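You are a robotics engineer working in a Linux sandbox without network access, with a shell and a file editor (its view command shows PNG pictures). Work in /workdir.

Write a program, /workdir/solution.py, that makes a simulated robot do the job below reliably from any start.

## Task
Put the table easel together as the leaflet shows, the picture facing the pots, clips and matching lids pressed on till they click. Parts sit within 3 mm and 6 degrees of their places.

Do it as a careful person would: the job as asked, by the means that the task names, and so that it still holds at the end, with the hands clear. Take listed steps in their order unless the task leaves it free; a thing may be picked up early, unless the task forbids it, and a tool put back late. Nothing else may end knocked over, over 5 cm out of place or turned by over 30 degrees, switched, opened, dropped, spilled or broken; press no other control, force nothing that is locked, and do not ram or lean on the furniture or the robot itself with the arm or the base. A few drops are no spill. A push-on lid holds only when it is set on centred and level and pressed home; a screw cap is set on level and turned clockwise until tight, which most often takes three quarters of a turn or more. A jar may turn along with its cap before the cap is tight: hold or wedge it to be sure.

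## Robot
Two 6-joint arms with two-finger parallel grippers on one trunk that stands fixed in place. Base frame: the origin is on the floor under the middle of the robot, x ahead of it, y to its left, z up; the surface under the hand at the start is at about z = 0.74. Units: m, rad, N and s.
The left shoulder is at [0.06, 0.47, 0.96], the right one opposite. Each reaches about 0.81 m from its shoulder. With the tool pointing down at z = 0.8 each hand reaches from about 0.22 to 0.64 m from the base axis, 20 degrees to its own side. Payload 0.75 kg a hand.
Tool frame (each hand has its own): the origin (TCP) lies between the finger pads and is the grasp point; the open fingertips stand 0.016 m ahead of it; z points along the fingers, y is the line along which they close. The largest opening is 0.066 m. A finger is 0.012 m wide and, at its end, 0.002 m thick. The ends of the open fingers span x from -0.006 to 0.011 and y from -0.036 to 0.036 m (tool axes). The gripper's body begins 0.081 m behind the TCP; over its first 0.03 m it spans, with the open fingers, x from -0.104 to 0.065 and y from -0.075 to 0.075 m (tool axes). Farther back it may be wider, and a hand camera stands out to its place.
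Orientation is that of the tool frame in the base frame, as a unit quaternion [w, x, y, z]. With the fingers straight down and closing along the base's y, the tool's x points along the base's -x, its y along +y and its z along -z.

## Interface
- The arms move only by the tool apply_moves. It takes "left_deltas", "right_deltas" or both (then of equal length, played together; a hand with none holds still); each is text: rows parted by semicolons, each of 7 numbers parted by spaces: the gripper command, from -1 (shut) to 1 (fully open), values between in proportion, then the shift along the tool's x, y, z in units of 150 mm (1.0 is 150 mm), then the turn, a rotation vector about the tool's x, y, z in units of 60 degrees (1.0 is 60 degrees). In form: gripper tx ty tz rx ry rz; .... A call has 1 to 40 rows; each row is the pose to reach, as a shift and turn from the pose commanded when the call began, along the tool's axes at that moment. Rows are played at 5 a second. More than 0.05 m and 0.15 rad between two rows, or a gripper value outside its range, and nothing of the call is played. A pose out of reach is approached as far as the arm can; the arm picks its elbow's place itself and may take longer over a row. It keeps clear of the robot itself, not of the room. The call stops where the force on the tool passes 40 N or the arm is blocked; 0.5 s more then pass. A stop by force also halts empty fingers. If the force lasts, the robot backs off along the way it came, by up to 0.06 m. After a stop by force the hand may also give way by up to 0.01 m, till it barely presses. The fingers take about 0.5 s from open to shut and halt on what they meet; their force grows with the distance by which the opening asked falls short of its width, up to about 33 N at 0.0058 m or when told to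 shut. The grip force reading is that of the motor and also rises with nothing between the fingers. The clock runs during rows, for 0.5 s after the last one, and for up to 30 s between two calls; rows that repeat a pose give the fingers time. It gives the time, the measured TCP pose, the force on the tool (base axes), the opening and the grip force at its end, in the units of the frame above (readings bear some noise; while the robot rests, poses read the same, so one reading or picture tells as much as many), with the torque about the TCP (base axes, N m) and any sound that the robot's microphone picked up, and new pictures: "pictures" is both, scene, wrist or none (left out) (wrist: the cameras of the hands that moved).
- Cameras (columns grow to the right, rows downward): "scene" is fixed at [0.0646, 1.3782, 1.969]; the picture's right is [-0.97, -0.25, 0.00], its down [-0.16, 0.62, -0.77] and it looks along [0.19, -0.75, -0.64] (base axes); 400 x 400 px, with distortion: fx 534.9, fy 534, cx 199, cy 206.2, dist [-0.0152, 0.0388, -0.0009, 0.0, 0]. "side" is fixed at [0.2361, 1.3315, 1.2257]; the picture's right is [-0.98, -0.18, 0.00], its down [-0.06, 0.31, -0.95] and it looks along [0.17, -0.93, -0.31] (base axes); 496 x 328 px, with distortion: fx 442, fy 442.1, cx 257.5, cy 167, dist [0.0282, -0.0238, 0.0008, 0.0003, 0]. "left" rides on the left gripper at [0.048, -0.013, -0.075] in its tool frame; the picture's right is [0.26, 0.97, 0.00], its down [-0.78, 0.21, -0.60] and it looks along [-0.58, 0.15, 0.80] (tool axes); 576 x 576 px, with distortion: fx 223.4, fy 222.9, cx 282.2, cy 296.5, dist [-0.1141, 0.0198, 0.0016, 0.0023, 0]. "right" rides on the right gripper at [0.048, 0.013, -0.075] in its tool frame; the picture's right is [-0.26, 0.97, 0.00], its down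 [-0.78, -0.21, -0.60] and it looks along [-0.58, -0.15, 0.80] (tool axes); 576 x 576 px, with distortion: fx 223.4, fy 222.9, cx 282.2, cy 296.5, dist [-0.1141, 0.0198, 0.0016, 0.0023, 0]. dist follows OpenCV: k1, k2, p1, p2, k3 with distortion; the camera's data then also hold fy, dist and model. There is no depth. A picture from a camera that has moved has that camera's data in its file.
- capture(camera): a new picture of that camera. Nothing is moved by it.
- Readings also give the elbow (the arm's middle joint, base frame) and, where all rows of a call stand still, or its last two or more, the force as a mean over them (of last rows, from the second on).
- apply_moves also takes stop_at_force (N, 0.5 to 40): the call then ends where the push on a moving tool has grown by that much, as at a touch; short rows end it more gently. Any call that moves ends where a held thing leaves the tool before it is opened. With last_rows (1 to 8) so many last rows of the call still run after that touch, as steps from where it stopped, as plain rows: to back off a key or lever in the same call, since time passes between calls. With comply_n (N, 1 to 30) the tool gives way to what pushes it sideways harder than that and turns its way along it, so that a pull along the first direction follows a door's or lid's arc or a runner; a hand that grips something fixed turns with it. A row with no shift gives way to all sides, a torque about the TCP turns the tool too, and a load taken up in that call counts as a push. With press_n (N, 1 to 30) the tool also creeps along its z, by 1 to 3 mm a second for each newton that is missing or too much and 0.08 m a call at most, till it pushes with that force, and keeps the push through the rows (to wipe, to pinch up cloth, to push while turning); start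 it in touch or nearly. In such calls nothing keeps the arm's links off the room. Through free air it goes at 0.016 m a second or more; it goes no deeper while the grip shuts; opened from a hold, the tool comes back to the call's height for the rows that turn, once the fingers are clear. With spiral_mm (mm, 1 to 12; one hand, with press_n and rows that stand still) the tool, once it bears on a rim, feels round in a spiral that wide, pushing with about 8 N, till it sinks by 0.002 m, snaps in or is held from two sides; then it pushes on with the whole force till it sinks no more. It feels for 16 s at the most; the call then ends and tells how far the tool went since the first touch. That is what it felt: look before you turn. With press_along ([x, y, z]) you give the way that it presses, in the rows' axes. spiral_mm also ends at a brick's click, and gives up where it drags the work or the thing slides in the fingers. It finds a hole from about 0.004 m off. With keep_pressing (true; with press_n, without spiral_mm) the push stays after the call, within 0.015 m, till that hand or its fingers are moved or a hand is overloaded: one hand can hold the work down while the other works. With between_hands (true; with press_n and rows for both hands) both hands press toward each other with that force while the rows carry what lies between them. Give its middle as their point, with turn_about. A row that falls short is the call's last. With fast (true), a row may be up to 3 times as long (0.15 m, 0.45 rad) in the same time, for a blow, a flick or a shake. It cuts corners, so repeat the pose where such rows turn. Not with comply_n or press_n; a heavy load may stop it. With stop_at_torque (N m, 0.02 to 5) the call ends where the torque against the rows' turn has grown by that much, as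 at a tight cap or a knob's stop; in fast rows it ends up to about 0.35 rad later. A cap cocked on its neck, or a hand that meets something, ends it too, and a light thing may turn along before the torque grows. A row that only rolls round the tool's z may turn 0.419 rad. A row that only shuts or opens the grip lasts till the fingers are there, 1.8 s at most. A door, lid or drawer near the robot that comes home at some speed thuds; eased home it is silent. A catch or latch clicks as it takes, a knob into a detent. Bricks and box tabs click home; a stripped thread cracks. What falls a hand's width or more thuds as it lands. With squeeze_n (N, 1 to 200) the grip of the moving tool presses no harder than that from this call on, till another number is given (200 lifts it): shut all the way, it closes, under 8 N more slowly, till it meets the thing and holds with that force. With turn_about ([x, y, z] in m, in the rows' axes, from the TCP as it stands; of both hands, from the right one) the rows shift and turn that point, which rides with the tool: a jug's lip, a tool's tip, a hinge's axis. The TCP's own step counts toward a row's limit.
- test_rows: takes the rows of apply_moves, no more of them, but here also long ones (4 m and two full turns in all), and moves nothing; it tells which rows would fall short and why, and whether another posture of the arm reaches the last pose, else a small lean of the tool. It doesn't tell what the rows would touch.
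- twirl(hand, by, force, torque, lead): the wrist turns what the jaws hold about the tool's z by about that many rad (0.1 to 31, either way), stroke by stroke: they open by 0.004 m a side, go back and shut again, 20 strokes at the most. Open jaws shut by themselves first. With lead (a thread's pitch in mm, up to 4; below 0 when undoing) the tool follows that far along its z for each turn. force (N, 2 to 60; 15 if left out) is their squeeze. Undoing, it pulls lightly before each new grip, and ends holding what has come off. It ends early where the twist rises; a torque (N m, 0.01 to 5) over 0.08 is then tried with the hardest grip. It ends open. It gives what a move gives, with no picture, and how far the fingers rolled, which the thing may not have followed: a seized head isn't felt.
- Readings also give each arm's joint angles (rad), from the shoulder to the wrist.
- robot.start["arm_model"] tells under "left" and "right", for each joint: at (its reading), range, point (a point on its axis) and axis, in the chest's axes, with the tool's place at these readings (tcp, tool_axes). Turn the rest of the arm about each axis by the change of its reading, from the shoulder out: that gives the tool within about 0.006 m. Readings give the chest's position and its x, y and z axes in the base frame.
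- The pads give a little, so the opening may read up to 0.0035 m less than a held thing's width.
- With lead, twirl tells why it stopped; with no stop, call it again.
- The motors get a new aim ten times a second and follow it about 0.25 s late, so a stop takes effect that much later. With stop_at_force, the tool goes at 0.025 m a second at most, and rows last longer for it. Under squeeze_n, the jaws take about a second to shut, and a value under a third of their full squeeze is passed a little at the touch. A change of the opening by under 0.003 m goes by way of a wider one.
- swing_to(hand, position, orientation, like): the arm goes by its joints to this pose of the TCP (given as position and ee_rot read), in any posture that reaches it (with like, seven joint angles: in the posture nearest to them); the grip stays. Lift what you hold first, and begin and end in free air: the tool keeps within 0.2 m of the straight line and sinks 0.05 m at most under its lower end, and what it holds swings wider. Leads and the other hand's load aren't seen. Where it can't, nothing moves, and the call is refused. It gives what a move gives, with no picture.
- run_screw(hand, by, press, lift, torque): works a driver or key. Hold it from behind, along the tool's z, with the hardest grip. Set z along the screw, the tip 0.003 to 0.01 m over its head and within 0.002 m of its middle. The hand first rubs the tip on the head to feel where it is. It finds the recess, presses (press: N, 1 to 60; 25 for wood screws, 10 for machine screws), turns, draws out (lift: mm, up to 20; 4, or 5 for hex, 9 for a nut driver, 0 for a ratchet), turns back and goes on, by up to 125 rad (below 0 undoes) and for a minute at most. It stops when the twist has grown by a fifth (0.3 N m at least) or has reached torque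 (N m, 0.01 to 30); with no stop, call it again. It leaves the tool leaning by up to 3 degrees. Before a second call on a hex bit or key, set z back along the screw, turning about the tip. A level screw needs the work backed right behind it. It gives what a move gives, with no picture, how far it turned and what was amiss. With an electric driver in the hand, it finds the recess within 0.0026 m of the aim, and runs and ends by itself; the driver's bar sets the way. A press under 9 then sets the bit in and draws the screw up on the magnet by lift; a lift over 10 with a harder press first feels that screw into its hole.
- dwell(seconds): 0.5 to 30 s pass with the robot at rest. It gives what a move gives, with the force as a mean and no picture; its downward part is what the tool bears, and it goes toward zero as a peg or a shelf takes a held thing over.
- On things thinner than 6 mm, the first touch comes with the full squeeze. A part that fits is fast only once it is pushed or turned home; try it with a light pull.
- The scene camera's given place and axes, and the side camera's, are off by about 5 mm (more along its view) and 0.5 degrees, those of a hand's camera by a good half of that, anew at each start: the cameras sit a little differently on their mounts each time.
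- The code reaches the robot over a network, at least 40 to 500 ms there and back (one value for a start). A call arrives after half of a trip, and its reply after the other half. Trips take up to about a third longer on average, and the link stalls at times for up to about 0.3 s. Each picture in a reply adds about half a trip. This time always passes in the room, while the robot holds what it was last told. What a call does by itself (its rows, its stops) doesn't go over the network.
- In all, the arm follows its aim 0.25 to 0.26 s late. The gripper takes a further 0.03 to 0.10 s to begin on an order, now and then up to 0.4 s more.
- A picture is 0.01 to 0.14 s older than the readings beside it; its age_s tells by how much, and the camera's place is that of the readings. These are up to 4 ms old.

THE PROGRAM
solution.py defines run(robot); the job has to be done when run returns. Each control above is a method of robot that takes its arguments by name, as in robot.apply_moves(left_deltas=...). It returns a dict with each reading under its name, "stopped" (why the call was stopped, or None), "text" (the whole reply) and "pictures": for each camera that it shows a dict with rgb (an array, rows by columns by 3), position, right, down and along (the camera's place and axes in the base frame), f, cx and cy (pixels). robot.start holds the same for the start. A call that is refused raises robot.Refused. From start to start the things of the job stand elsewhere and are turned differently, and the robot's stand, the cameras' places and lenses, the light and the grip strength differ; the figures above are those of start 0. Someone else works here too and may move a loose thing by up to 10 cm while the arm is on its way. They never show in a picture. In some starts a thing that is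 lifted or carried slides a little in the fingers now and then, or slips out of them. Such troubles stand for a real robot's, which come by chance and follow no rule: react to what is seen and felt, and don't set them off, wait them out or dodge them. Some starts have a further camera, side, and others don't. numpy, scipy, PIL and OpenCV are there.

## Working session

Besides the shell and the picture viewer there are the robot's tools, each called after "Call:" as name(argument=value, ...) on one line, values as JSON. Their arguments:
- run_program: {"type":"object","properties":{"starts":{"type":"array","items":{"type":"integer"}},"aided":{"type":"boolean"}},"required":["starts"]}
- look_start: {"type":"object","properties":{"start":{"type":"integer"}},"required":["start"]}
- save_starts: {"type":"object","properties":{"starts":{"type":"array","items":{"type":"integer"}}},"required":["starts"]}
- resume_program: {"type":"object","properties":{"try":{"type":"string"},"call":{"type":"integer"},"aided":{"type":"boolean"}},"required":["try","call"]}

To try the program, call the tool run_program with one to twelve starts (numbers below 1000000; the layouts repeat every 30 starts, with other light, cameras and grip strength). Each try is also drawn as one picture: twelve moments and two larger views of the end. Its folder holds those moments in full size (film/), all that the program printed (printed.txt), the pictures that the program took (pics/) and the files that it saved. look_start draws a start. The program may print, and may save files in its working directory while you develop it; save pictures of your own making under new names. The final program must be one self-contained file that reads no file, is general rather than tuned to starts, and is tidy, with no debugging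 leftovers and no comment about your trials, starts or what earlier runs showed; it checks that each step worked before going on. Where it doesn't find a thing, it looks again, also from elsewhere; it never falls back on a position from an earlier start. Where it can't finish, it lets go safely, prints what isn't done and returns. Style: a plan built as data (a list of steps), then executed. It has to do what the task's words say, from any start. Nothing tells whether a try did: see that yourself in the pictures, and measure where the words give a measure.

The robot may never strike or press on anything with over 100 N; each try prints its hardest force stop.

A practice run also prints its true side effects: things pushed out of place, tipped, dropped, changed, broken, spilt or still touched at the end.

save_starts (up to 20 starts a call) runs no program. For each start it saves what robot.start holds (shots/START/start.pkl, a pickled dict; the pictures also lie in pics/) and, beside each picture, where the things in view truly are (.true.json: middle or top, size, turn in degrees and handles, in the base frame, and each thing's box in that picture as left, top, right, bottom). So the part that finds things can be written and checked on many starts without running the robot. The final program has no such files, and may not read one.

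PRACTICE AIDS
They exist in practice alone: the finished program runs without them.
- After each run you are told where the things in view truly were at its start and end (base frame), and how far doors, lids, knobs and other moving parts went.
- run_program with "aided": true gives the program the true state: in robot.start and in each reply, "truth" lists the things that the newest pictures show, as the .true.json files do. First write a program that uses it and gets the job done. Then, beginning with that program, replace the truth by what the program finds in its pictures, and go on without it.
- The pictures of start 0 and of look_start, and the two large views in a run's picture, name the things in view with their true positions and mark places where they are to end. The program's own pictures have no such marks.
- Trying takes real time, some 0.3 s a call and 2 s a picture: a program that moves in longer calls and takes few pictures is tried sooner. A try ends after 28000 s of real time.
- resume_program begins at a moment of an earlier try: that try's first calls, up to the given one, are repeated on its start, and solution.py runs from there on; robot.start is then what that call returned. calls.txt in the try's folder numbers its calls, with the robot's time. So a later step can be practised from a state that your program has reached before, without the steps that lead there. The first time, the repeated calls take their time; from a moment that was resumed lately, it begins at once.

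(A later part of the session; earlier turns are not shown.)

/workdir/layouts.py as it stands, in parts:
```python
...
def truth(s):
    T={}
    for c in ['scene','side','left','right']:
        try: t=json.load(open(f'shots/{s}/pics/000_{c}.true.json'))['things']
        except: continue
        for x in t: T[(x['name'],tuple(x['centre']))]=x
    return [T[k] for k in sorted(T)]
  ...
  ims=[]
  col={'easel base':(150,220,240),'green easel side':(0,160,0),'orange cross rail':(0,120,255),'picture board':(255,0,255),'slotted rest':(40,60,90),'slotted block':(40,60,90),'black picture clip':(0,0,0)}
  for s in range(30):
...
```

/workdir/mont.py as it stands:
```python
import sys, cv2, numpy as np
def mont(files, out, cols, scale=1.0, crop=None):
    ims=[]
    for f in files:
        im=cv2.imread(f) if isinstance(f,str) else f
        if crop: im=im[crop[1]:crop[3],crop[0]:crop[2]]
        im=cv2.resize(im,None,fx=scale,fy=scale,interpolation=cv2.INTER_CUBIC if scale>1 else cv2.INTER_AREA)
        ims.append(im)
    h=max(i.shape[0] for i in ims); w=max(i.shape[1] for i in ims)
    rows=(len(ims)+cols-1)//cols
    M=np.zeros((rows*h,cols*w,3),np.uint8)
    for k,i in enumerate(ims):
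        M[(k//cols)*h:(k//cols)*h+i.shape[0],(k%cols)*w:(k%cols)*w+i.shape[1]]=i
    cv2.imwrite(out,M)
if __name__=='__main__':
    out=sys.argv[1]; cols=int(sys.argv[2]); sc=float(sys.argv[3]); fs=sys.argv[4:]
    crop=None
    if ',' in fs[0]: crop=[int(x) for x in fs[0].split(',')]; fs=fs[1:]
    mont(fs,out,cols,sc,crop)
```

```bash
cd /workdir; python3 - <<'E'
from layouts import truth
from collections import Counter
C=Counter()
for s in range(30):
    for x in truth(s):
        C[(x['name'],tuple(x['size']),x['tilt'])]+=1
        if x['name'].startswith('easel') and x['name']!='easel base': print(s,x)
for k in sorted(C): print(k,C[k])
E
sed -i "s/'easel base':(150/'easel leaflet':(200,200,200),'easel base':(150/" layouts.py; python3 layouts.py
```

```text
17 {'name': 'easel leaflet', 'centre': [0.791, 0.104, 0.873], 'size': [0.42, 0.193, 0.265], 'yaw': -94.0, 'tilt': 0, 'foot_top_z': [0.74, 1.005], 'box': [314, 328, 473, 470]}
28 {'name': 'easel leaflet', 'centre': [0.679, -0.137, 0.873], 'size': [0.42, 0.193, 0.265], 'yaw': -99.0, 'tilt': 0, 'foot_top_z': [0.74, 1.005], 'box': [264, 264, 510, 483]}
('black picture clip', (0.03, 0.018, 0.03), 0) 60
('brown paint pot', (0.04, 0.04, 0.044), 0) 30
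('brown pot lid', (0.044, 0.043, 0.013), 0) 30
('easel base', (0.26, 0.205, 0.02), 0) 30
('easel leaflet', (0.42, 0.193, 0.265), 0) 2
('green easel side', (0.009, 0.127, 0.153), 0) 60
('orange cross rail', (0.22, 0.009, 0.034), 0) 57
('orange cross rail', (0.22, 0.009, 0.034), 4) 1
('orange cross rail', (0.22, 0.009, 0.034), 90) 2
('picture board', (0.21, 0.006, 0.148), 0) 30
('red paint pot', (0.04, 0.04, 0.044), 0) 30
('red pot lid', (0.044, 0.043, 0.013), 0) 30
('slotted block', (0.14, 0.115, 0.03), 0) 25
('slotted rest', (0.15, 0.15, 0.026), 0) 27
('yellow paint pot', (0.04, 0.04, 0.044), 0) 30
('yellow pot lid', (0.044, 0.043, 0.013), 0) 30
2 orange cross rail [0.547, 0.151, 0.744] 19.0 90
26 orange cross rail [0.399, 0.321, 0.744] -94.0 90
28 orange cross rail [0.309, 0.326, 0.764] -5.0 4
```

View /workdir/v/lay.png

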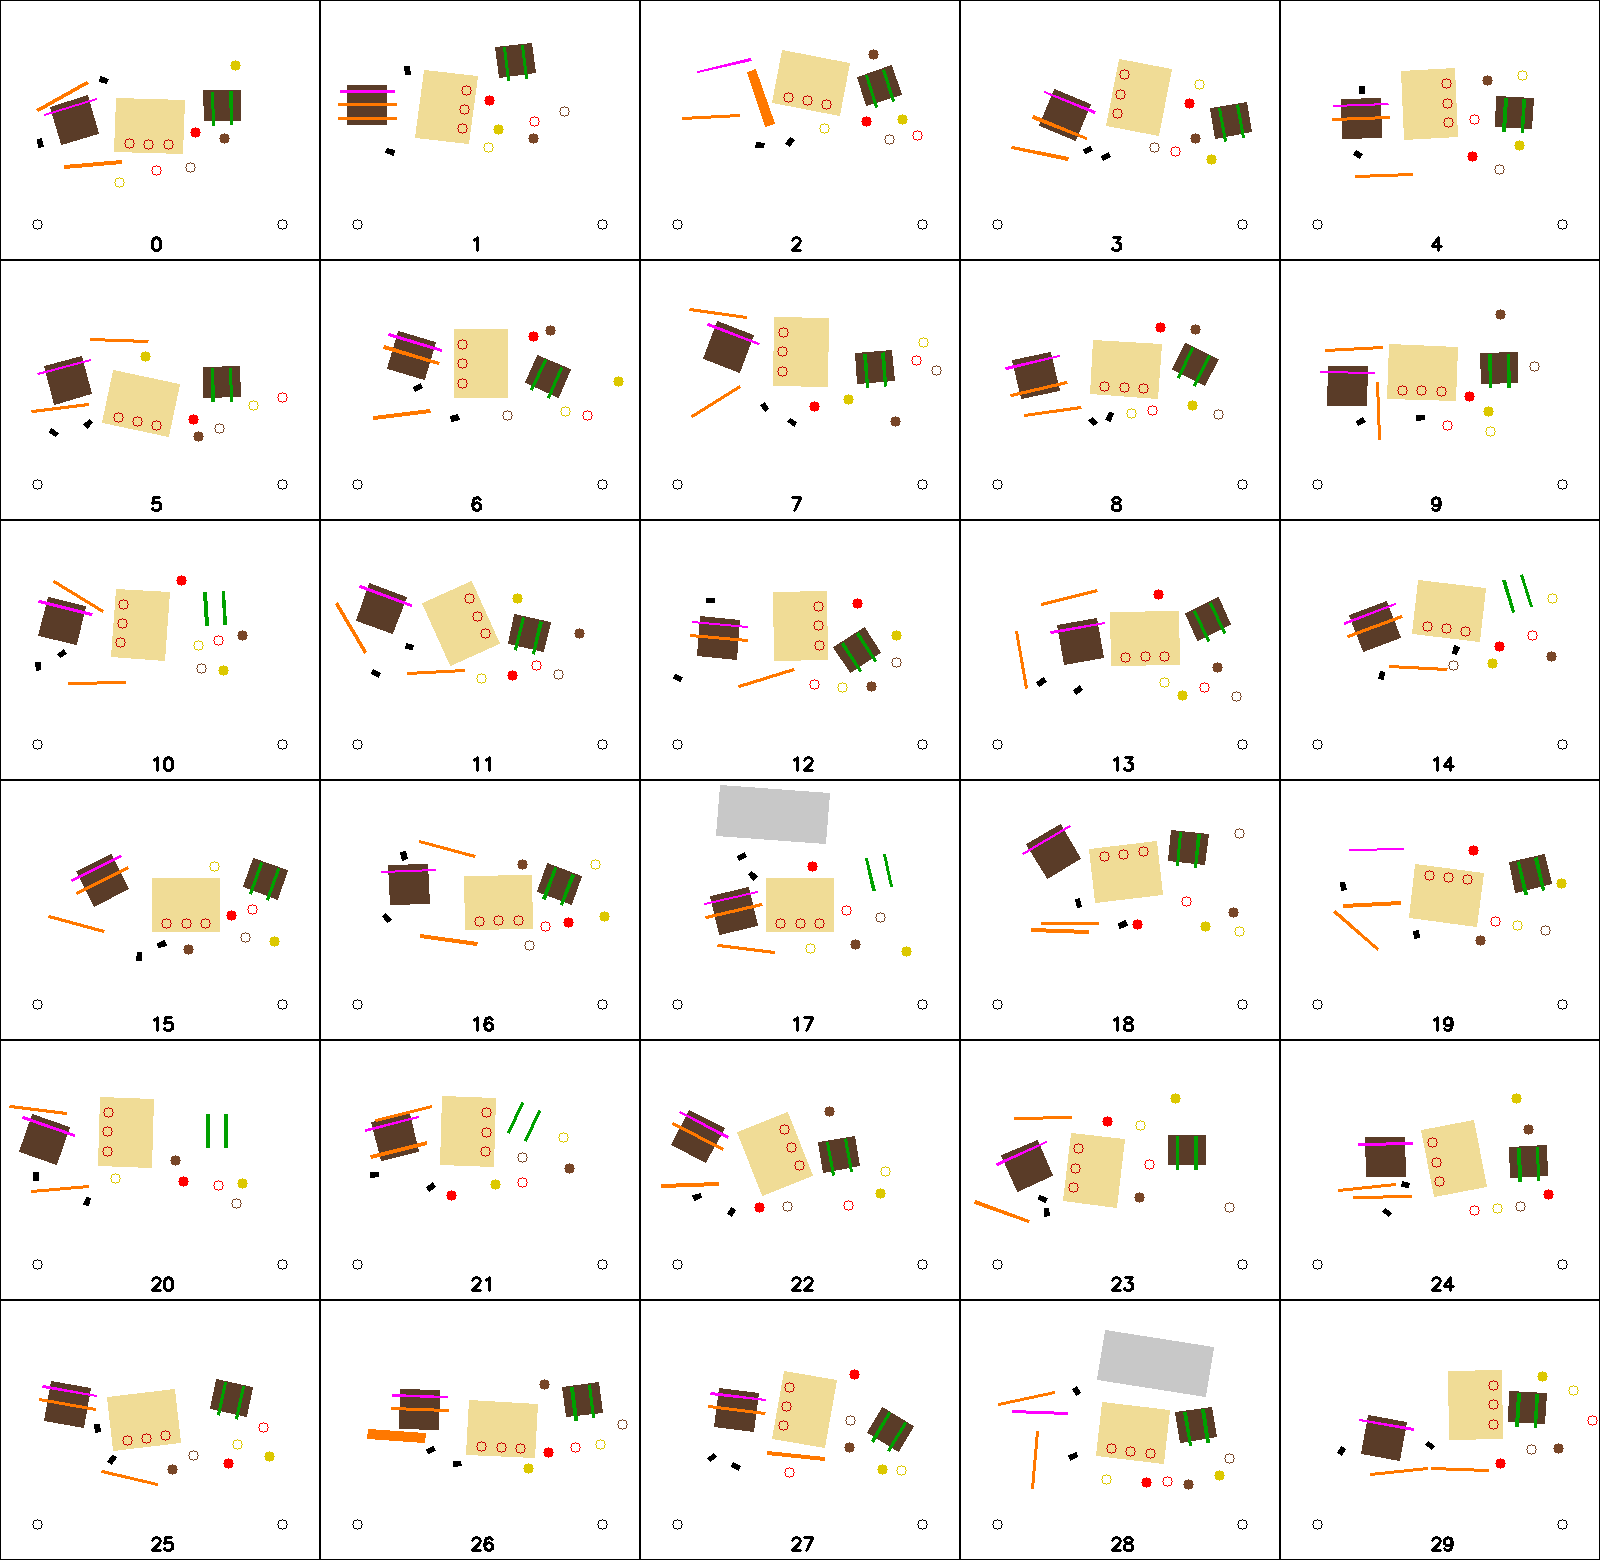

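Call:
look_start(start=7)

```text
clock: 0.0
left_position: [0.3366, 0.1102, 1.003]
left_ee_rot: [-0.003, 0.0, 1.0, 0.005]
left_ft_force: [-0.2, -0.6, 0.2]
left_ft_torque: [-0.06, -0.08, 0.03]
left_width: 0.066
left_grasp_force: 0.1
left_joint angles: [0.916, 0.344, 0.0, 1.292, 0.0, 1.518, 0.916]
left_elbow: [0.1561, 0.3449, 1.222]
right_position: [0.4024, -0.2429, 1.0216]
right_ee_rot: [-0.004, -0.001, 1.0, -0.004]
right_ft_force: [-0.1, 0.5, 0.4]
right_ft_torque: [0.0, 0.01, -0.01]
right_width: 0.066
right_grasp_force: 0.1
right_joint angles: [0.586, 0.187, 0.0, 1.459, 0.0, 1.51, 0.585]
right_elbow: [0.155, -0.4071, 1.2439]
chest position: [-0.0001, -0.0001, 0.9599]
chest axes: [[1.0, 0.0, 0.0], [0.0, 1.0, 0.0], [0.0, 0.0, 1.0]]
pictures: runs/003_start7/pics/000_scene.png, runs/003_start7/pics/000_right.png, runs/003_start7/pics/000_left.png, runs/003_start7/pics/000_side.png
```

```bash
cd /workdir; python3 mont.py v/a.png 3 1 shots/{1,3,7,8,26,28}/pics/000_left.png;python3 mont.py v/b.png 3 1 shots/{1,3,7,8,26,28}/pics/000_right.png; python3 mont.py v/c.png 2 2 runs/003_start7/pics/000_scene.png runs/003_start7/pics/000_side.png; ls runs runs/*
```

```text
runs:
003_start7

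runs/003_start7:
pics
```

View /workdir/v/a.png

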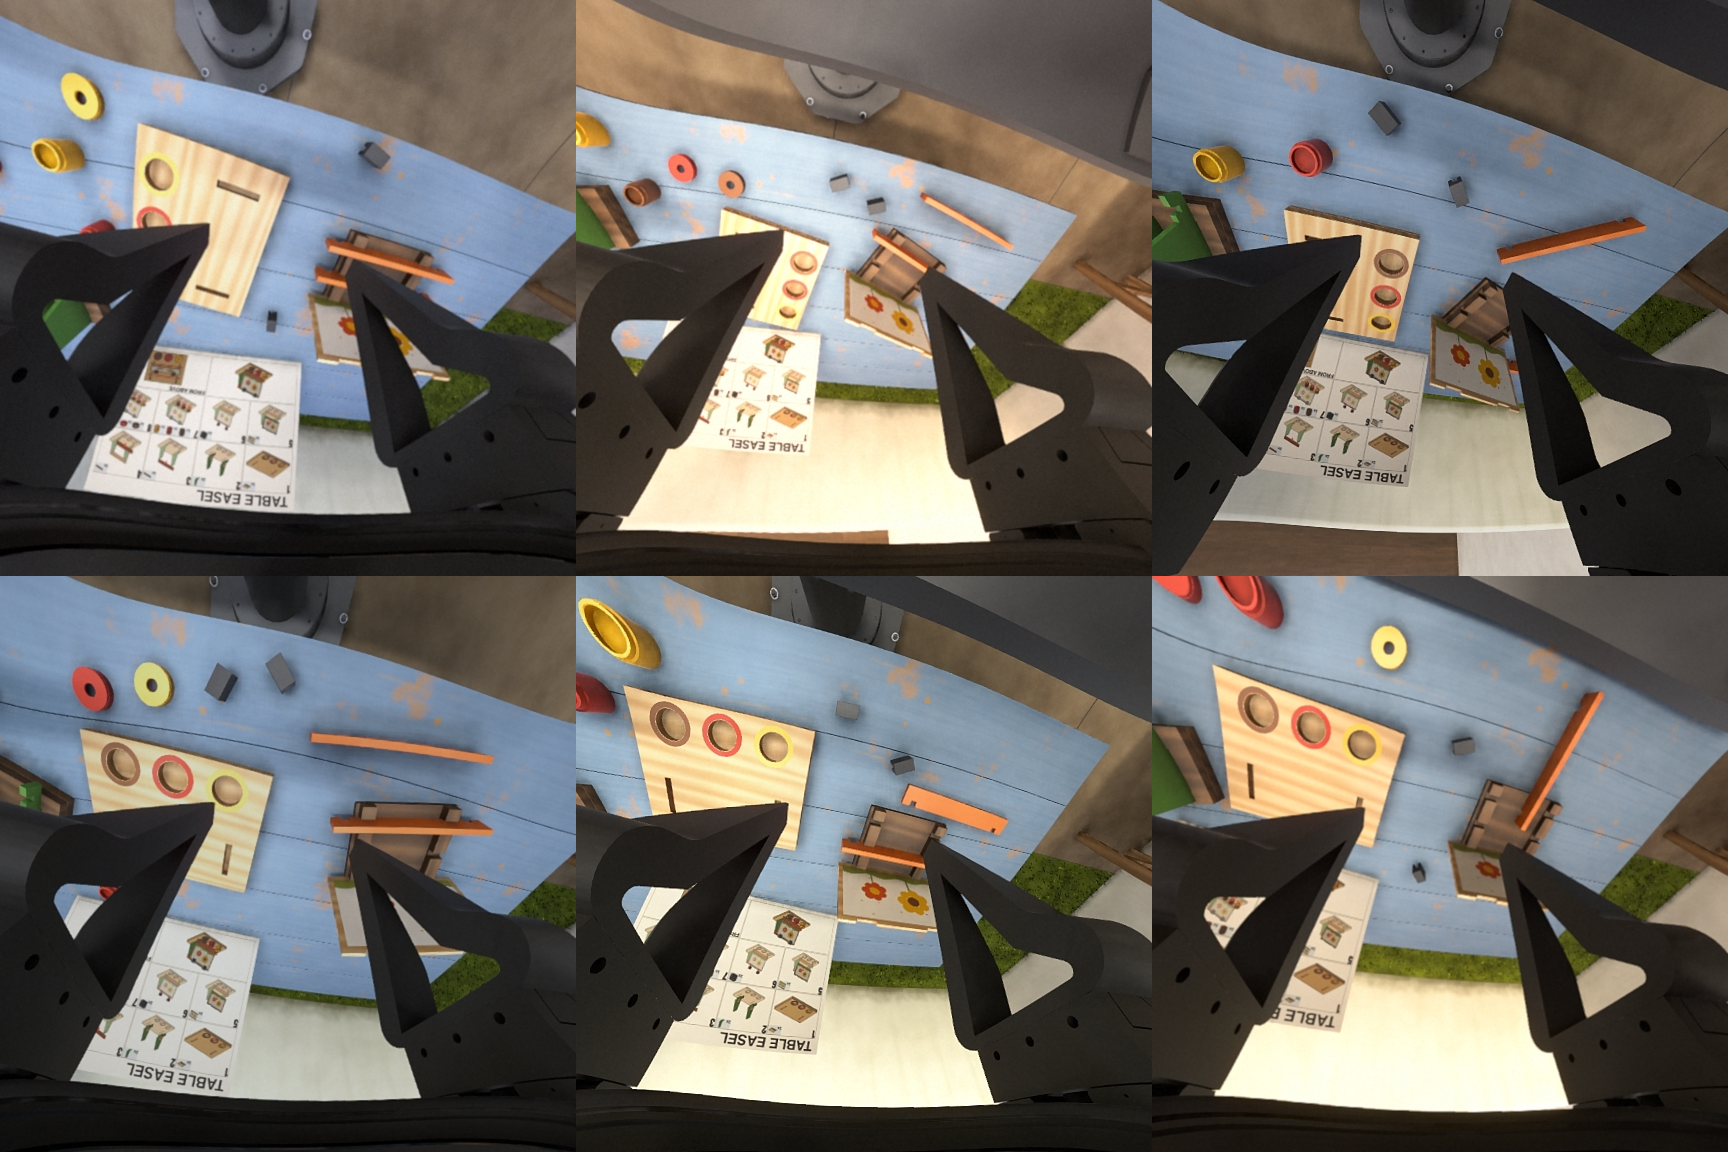

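View /workdir/v/c.png

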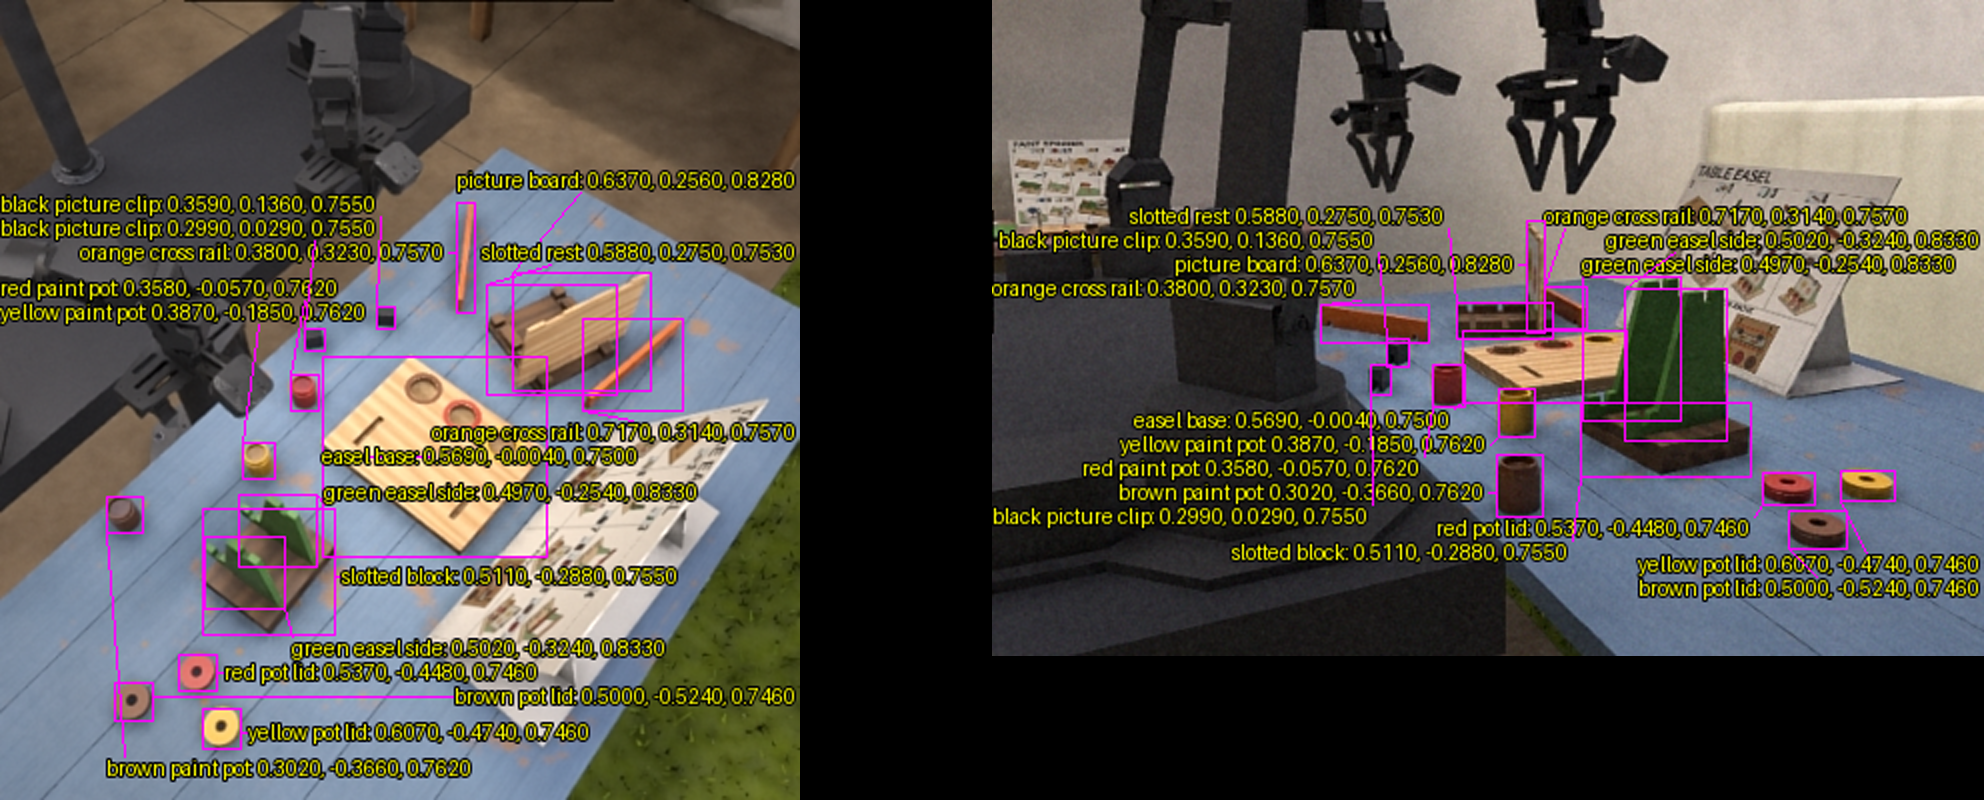

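```bash
cd /workdir; cat > base.py <<'E'
import numpy as np, pickle, cv2
from scipy.spatial.transform import Rotation as Rot
def Rq(q): return Rot.from_quat([q[1],q[2],q[3],q[0]]).as_matrix()
def qR(R):
    q=Rot.from_matrix(R).as_quat(); return [float(q[3]),float(q[0]),float(q[1]),float(q[2])]
def rv(v): return Rot.from_rotvec(v).as_matrix()
def lg(R): return Rot.from_matrix(R).as_rotvec()
def Rz(a): return rv([0,0,a])
def Ry(a): return rv([0,a,0])
def Rx(a): return rv([a,0,0])
DOWN=np.diag([-1.,1,-1])
rad=np.radians
class Rb:
    def __init__(s,robot):
        s.r=robot; s.last=robot.start; s.grip={'left':1.,'right':1.}; s.log=[]; s.n=0
        s.cmd={h:s.pose(h) for h in('left','right')}
    def pose(s,h): return np.array(s.last[h+'_position']),Rq(s.last[h+'_ee_rot'])
    def rec(s,tag,r):
        s.log.append((tag,r))
        if 'left_position' in r: s.last=r
        return r
    def go(s,h,p,R,grip=None,step=0.04,hold=0,**kw):
        if grip is not None: s.grip[h]=grip
        while True:
            p0,R0=s.cmd[h]
            d=R0.T@(np.array(p)-p0); w=lg(R0.T@R)
            n=max(1,int(np.ceil(max(np.linalg.norm(d)/step,np.linalg.norm(w)/0.14))))
            m=min(n,40-hold)
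            rows=[[s.grip[h],*(d*k/n/0.15),*(w*k/n/(np.pi/3))] for k in range(1,m+1)]
            rows+=[rows[-1]]*hold
            r=s.r.apply_moves(**{h+'_deltas':';'.join(' '.join('%.5f'%x for x in row) for row in rows)},**kw)
            s.rec(('go',h,p,R),r)
            s.cmd[h]=(p0+R0@d*m/n,R0@rv(w*m/n))
            if r['stopped']: print('STOP',r['stopped']); s.cmd[h]=s.pose(h); break
            if m==n: break
        pm,Rm=s.pose(h)
        print(h,'t',r['clock'],'err mm',np.round((pm-p)*1e3,1),'deg',np.round(np.degrees(lg(Rm@R.T)),1),'F',r[h+'_ft_force'],'q',r[h+'_joint angles'])
        return r
    def shot(s,cam,tag=''):
        r=s.r.capture(camera=cam); s.log.append((('shot',cam,tag),r,s.last)); return r['pictures'][cam]
    def save(s):
        pickle.dump(s.log,open('log.pkl','wb'))
def camlook(h,eye,target,up=(0,0,1),flip=True):
    """tool pose such that hand camera is at eye, looking at target"""
    sg=1 if h=='left' else -1
    C=np.array([[.26*sg,.97,0],[-.78,.21*sg,-.6],[-.58,.15*sg,.8]]).T
    U,_,V=np.linalg.svd(C); C=U@V
    z=np.array(target,float)-eye; z/=np.linalg.norm(z)
    y=np.array(up,float); y=y-z*(y@z); y/=np.linalg.norm(y)
    W=np.c_[np.cross(y,z),y,z]
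    R=W@C.T
    return np.array(eye)-R@np.array([.048,-.013*sg,-.075]),R
E
cat > solution.py <<'E'
import sys,os
sys.path.insert(0,'/workdir')
print(os.getcwd(), os.listdir('.'))
from base import *
def run(robot):
    b=Rb(robot)
    print([m for m in dir(robot) if not m.startswith('_')])
    print(robot.start.get('truth'))
    r=b.go('right',[.35,-.45,1.05],DOWN)
    print(r['text'])
    for y in (0.14,0.0,-0.12):
        b.go('left',[.56,y,1.0],Ry(rad(-25))@DOWN)
        p=b.shot('left')
        b.go('left',[.56,y,0.9],Ry(rad(-25))@DOWN)
        p=b.shot('left')
    print(b.log[-1][1].keys(), b.log[-1][1]['text'])
    b.shot('scene')
    b.save()
E
```

```text
(no output)
```

Call:
run_program(starts=[0], aided=true)

```text
start 0: the program ran to its end; ended at 22 s after 14 calls; force stops 2, the hardest at 40 N; side effects: none; picture: runs/004_start0/film.png
truly, at the start (base frame, m): easel base middle [0.438, 0.041, 0.75], turned -92.0 degrees; green easel side middle [0.505, -0.204, 0.833], turned -89.0 degrees; green easel side middle [0.507, -0.274, 0.833], turned -89.0 degrees; orange cross rail middle [0.29, 0.259, 0.757], turned -85.0 degrees; orange cross rail middle [0.551, 0.375, 0.757], turned 119.0 degrees; picture board middle [0.511, 0.344, 0.828], turned -73.0 degrees; yellow paint pot middle [0.671, -0.292, 0.762], turned 22.0 degrees; red paint pot middle [0.412, -0.136, 0.762], turned 108.0 degrees; brown paint pot middle [0.389, -0.249, 0.762], turned -18.0 degrees; black picture clip middle [0.614, 0.217, 0.755], turned -111.0 degrees; black picture clip middle [0.372, 0.461, 0.755], turned -168.0 degrees; yellow pot lid middle [0.221, 0.157, 0.746], turned -146.0 degrees; red pot lid middle [0.267, 0.013, 0.746], turned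 0.0 degrees; brown pot lid middle [0.28, -0.119, 0.746], turned -168.0 degrees; slotted rest middle [0.461, 0.329, 0.753], turned -73.0 degrees; slotted block middle [0.517, -0.239, 0.755], turned -89.0 degrees
truly, at the end (base frame, m): easel base middle [0.438, 0.041, 0.75], turned -92.0 degrees; green easel side middle [0.505, -0.204, 0.833], turned -89.0 degrees; green easel side middle [0.507, -0.274, 0.833], turned -89.0 degrees; orange cross rail middle [0.29, 0.259, 0.757], turned -85.0 degrees; orange cross rail middle [0.551, 0.375, 0.757], turned 119.0 degrees; picture board middle [0.511, 0.344, 0.828], turned -73.0 degrees; yellow paint pot middle [0.671, -0.292, 0.762], turned 22.0 degrees; red paint pot middle [0.412, -0.136, 0.762], turned 108.0 degrees; brown paint pot middle [0.389, -0.249, 0.762], turned -18.0 degrees; black picture clip middle [0.614, 0.217, 0.755], turned -111.0 degrees; black picture clip middle [0.372, 0.461, 0.755], turned -168.0 degrees; yellow pot lid middle [0.221, 0.157, 0.746], turned -146.0 degrees; red pot lid middle [0.267, 0.013, 0.746], turned 0.0 degrees; brown pot lid middle [0.28, -0.119, 0.746], turned -168.0 degrees; easel leaflet middle [0.778, 0.045, 0.873], turned -99.0 degrees; slotted rest middle [0.461, 0.329, 0.753], turned -73.0 degrees
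name': 'brown pot lid', 'centre': [0.28, -0.119, 0.746], 'size': [0.044, 0.043, 0.013], 'yaw': -168.0, 'tilt': 0, 'foot_top_z': [0.74, 0.753]}, {'name': 'slotted rest', 'centre': [0.461, 0.329, 0.753], 'size': [0.15, 0.15, 0.026], 'yaw': -73.0, 'tilt': 0, 'foot_top_z': [0.74, 0.766]}, {'name': 'slotted block', 'centre': [0.517, -0.239, 0.755], 'size': [0.14, 0.115, 0.03], 'yaw': -89.0, 'tilt': 0, 'foot_top_z': [0.74, 0.77]}]
right t 2.8 err mm [ 1.   0.5 -4. ] deg [ 0.7  0.6 -0.1] F [7.5, 0.9, 4.8] q [0.061, -0.215, 0.0, 1.852, 0.012, 1.515, 0.061]
clock: 2.8
left_position: [0.4152, 0.2578, 0.9853]
left_ee_rot: [-0.004, 0.001, 1.0, 0.003]
left_ft_force: [3.2, -2.1, 1.6]
left_ft_torque: [0.18, 0.35, 0.0]
left_width: 0.0659
left_grasp_force: 0.0
left_joint angles: [0.538, 0.213, 0.0, 1.546, 0.0, 1.396, 0.536]
left_elbow: [0.1639, 0.408, 1.2409]
right_position: [0.351, -0.4495, 1.046]
right_ee_rot: [-0.005, 0.001, 1.0, 0.006]
right_ft_force: [7.5, 0.9, 4.8]
right_ft_torque: [-0.1, 0.37, -0.01]
right_width: 0.0659
right_grasp_force: 0.2
right_joint angles: [0.061, -0.215, 0.0, 1.852, 0.012, 1.515, 0.061]
right_elbow: [0.054, -0.47, 1.2661]
right joints allow a turn about the tool's z of: [2.967, -2.967]
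chest position: [0.0002, 0.0002, 0.9601]
chest axes: [[1.0, 0.0, 0.0], [0.0, 1.0, 0.0], [0.0, 0.0, 1.0]]
left t 4.8 err mm [-2.6  2.4 -0.5] deg [ 0.1  0.3 -0.1] F [-20.4, 16.2, -7.8] q [0.67, 0.649, 0.0, 0.86, -0.274, 1.297, 0.695]
left t 7.0 err mm [ 2.4 -1.7  7.2] deg [-0.  -0.3  0.2] F [5.8, -3.0, 5.5] q [0.672, 0.703, 0.0, 1.079, -0.314, 1.03, 0.791]
left t 9.7 err mm [  0.1  65.  -43.7] deg [-0.1 -0.4 -0.2] F [-9.1, 9.3, 0.6] q [0.773, 1.045, 0.0, 0.262, -0.302, 1.508, 0.737]
left t 13.7 err mm [ -33.8   95.9 -105.2] deg [ 8.4  8.5 -0.3] F [23.5, -23.3, -6.7] q [0.775, 1.009, 0.0, 0.852, -0.323, 1.187, 0.846]
STOP stopped in row 3 (left hand): the force on the tool passed its limit at 40 N (the readings are from after the stop); the commanded pose is now the measured one
left t 16.1 err mm [-20.2 164.2 -90.3] deg [ 1.8  2.2 -0.3] F [-19.9, 21.3, 3.3] q [0.82, 1.1, 0.0, 0.302, -0.307, 1.487, 0.792]
STOP stopped in row 2 (left hand): the force on the tool passed its limit at 40 N (the readings are from after the stop); the commanded pose is now the measured one
left t 20.4 err mm [-33.7 176.8  -7.8] deg [ 6.4  6.4 -0.6] F [19.4, -21.7, -1.2] q [0.822, 1.086, 0.0, 0.374, -0.305, 1.532, 0.775]
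dict_keys(['stopped', 'text', 'taken', 'truth', 'pictures']) taken
```

```bash
cd /workdir; ls -R runs/004_start0; head -c 600 runs/004_start0/printed.txt; cat runs/004_start0/calls.txt | cut -c1-200; python3 mont.py v/a.png 3 1 runs/004_start0/pics/0{03,05,07,09,11,13}_left.png
```

```text
runs/004_start0:
calls.txt
film
film.png
log.pkl
pics
printed.txt
solution.py

runs/004_start0/film:
00_0s.png
01_0s.png
02_5s.png
03_5s.png
04_14s.png
05_14s.png
06_20s.png
07_20s.png
08_22s.png
09_22s.png
10_22s.png
11_22s.png

runs/004_start0/pics:
000_left.json
000_left.png
000_right.json
000_right.png
000_scene.json
000_scene.png
000_side.json
000_side.png
003_left.json
003_left.png
006_left.json
006_left.png
008_left.json
008_left.png
011_left.json
011_left.png
013_left.json
013_left.png
016_left.json
016_left.png
017_scene.json
017_scene.png
/workdir/runs/004_start0 ['.link', 'solution.py', 'printed.txt', 'pics']
['Refused', 'start']
[{'name': 'easel base', 'centre': [0.438, 0.041, 0.75], 'size': [0.26, 0.205, 0.02], 'yaw': -92.0, 'tilt': 0, 'foot_top_z': [0.74, 0.76]}, {'name': 'green easel side', 'centre': [0.505, -0.204, 0.833], 'size': [0.009, 0.127, 0.153], 'yaw': -89.0, 'tilt': 0, 'foot_top_z': [0.757, 0.91]}, {'name': 'green easel side', 'centre': [0.507, -0.274, 0.833], 'size': [0.009, 0.127, 0.153], 'yaw': -89.0, 'tilt': 0, 'foot_top_z': [0.757, 0.91]}, {'name': 'orange cross rail', 'centre': [0.29, 0.259, 0.757], 'size':1 2.8 s apply_moves
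2 4.8 s apply_moves
3 5.2 s capture
4 7.0 s apply_moves
5 7.6 s capture
6 9.7 s apply_moves
7 10.2 s capture
8 13.7 s apply_moves
9 14.2 s capture
10 16.1 s apply_moves
11 17.7 s capture
12 20.4 s apply_moves
13 20.9 s capture
14 21.6 s capture[ WARN:0@0.016] global loadsave.cpp:275 findDecoder imread_('runs/004_start0/pics/005_left.png'): can't open/read file: check file path/integrity
Traceback (most recent call last):
  File "/workdir/mont.py", line 19, in <module>
    mont(fs,out,cols,sc,crop)
    ~~~~^^^^^^^^^^^^^^^^^^^^^
  File "/workdir/mont.py", line 7, in mont
    im=cv2.resize(im,None,fx=scale,fy=scale,interpolation=cv2.INTER_CUBIC if scale>1 else cv2.INTER_AREA)
cv2.error: OpenCV(4.12.0) /io/opencv/modules/imgproc/src/resize.cpp:4208: error: (-215:Assertion failed) !ssize.empty() in function 'resize'
```

View /workdir/runs/004_start0/film.png

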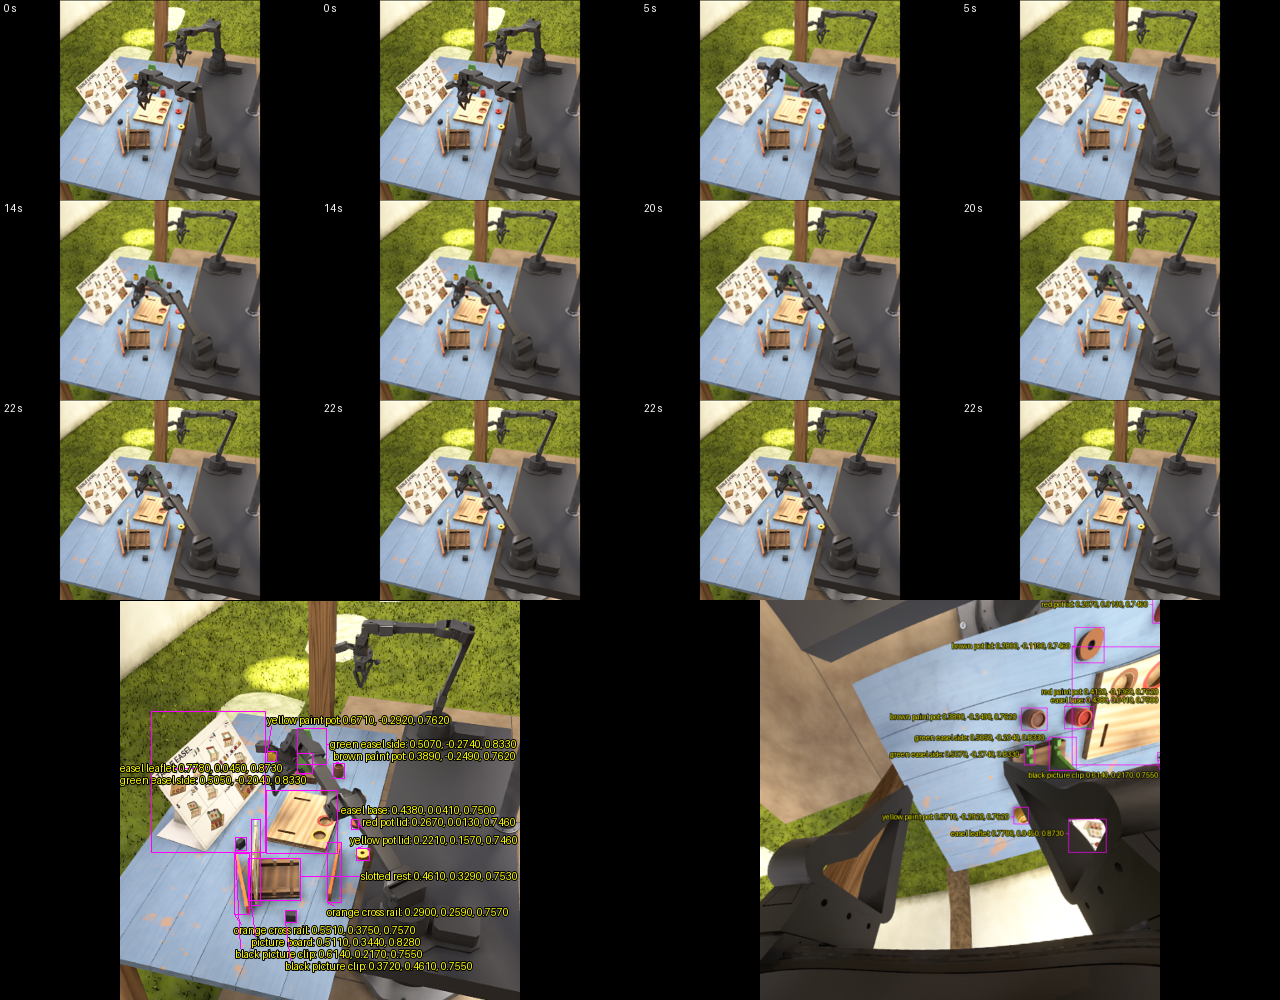

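```bash
cd /workdir; python3 - <<'E'
import cv2
from mont import mont
ims=[cv2.imread(f'runs/004_start0/pics/0{n}_left.png')[::-1,::-1] for n in ['03','06','08','11']]
mont(ims,'v/a.png',2,1.5)
E
```

```text
(no output)
```

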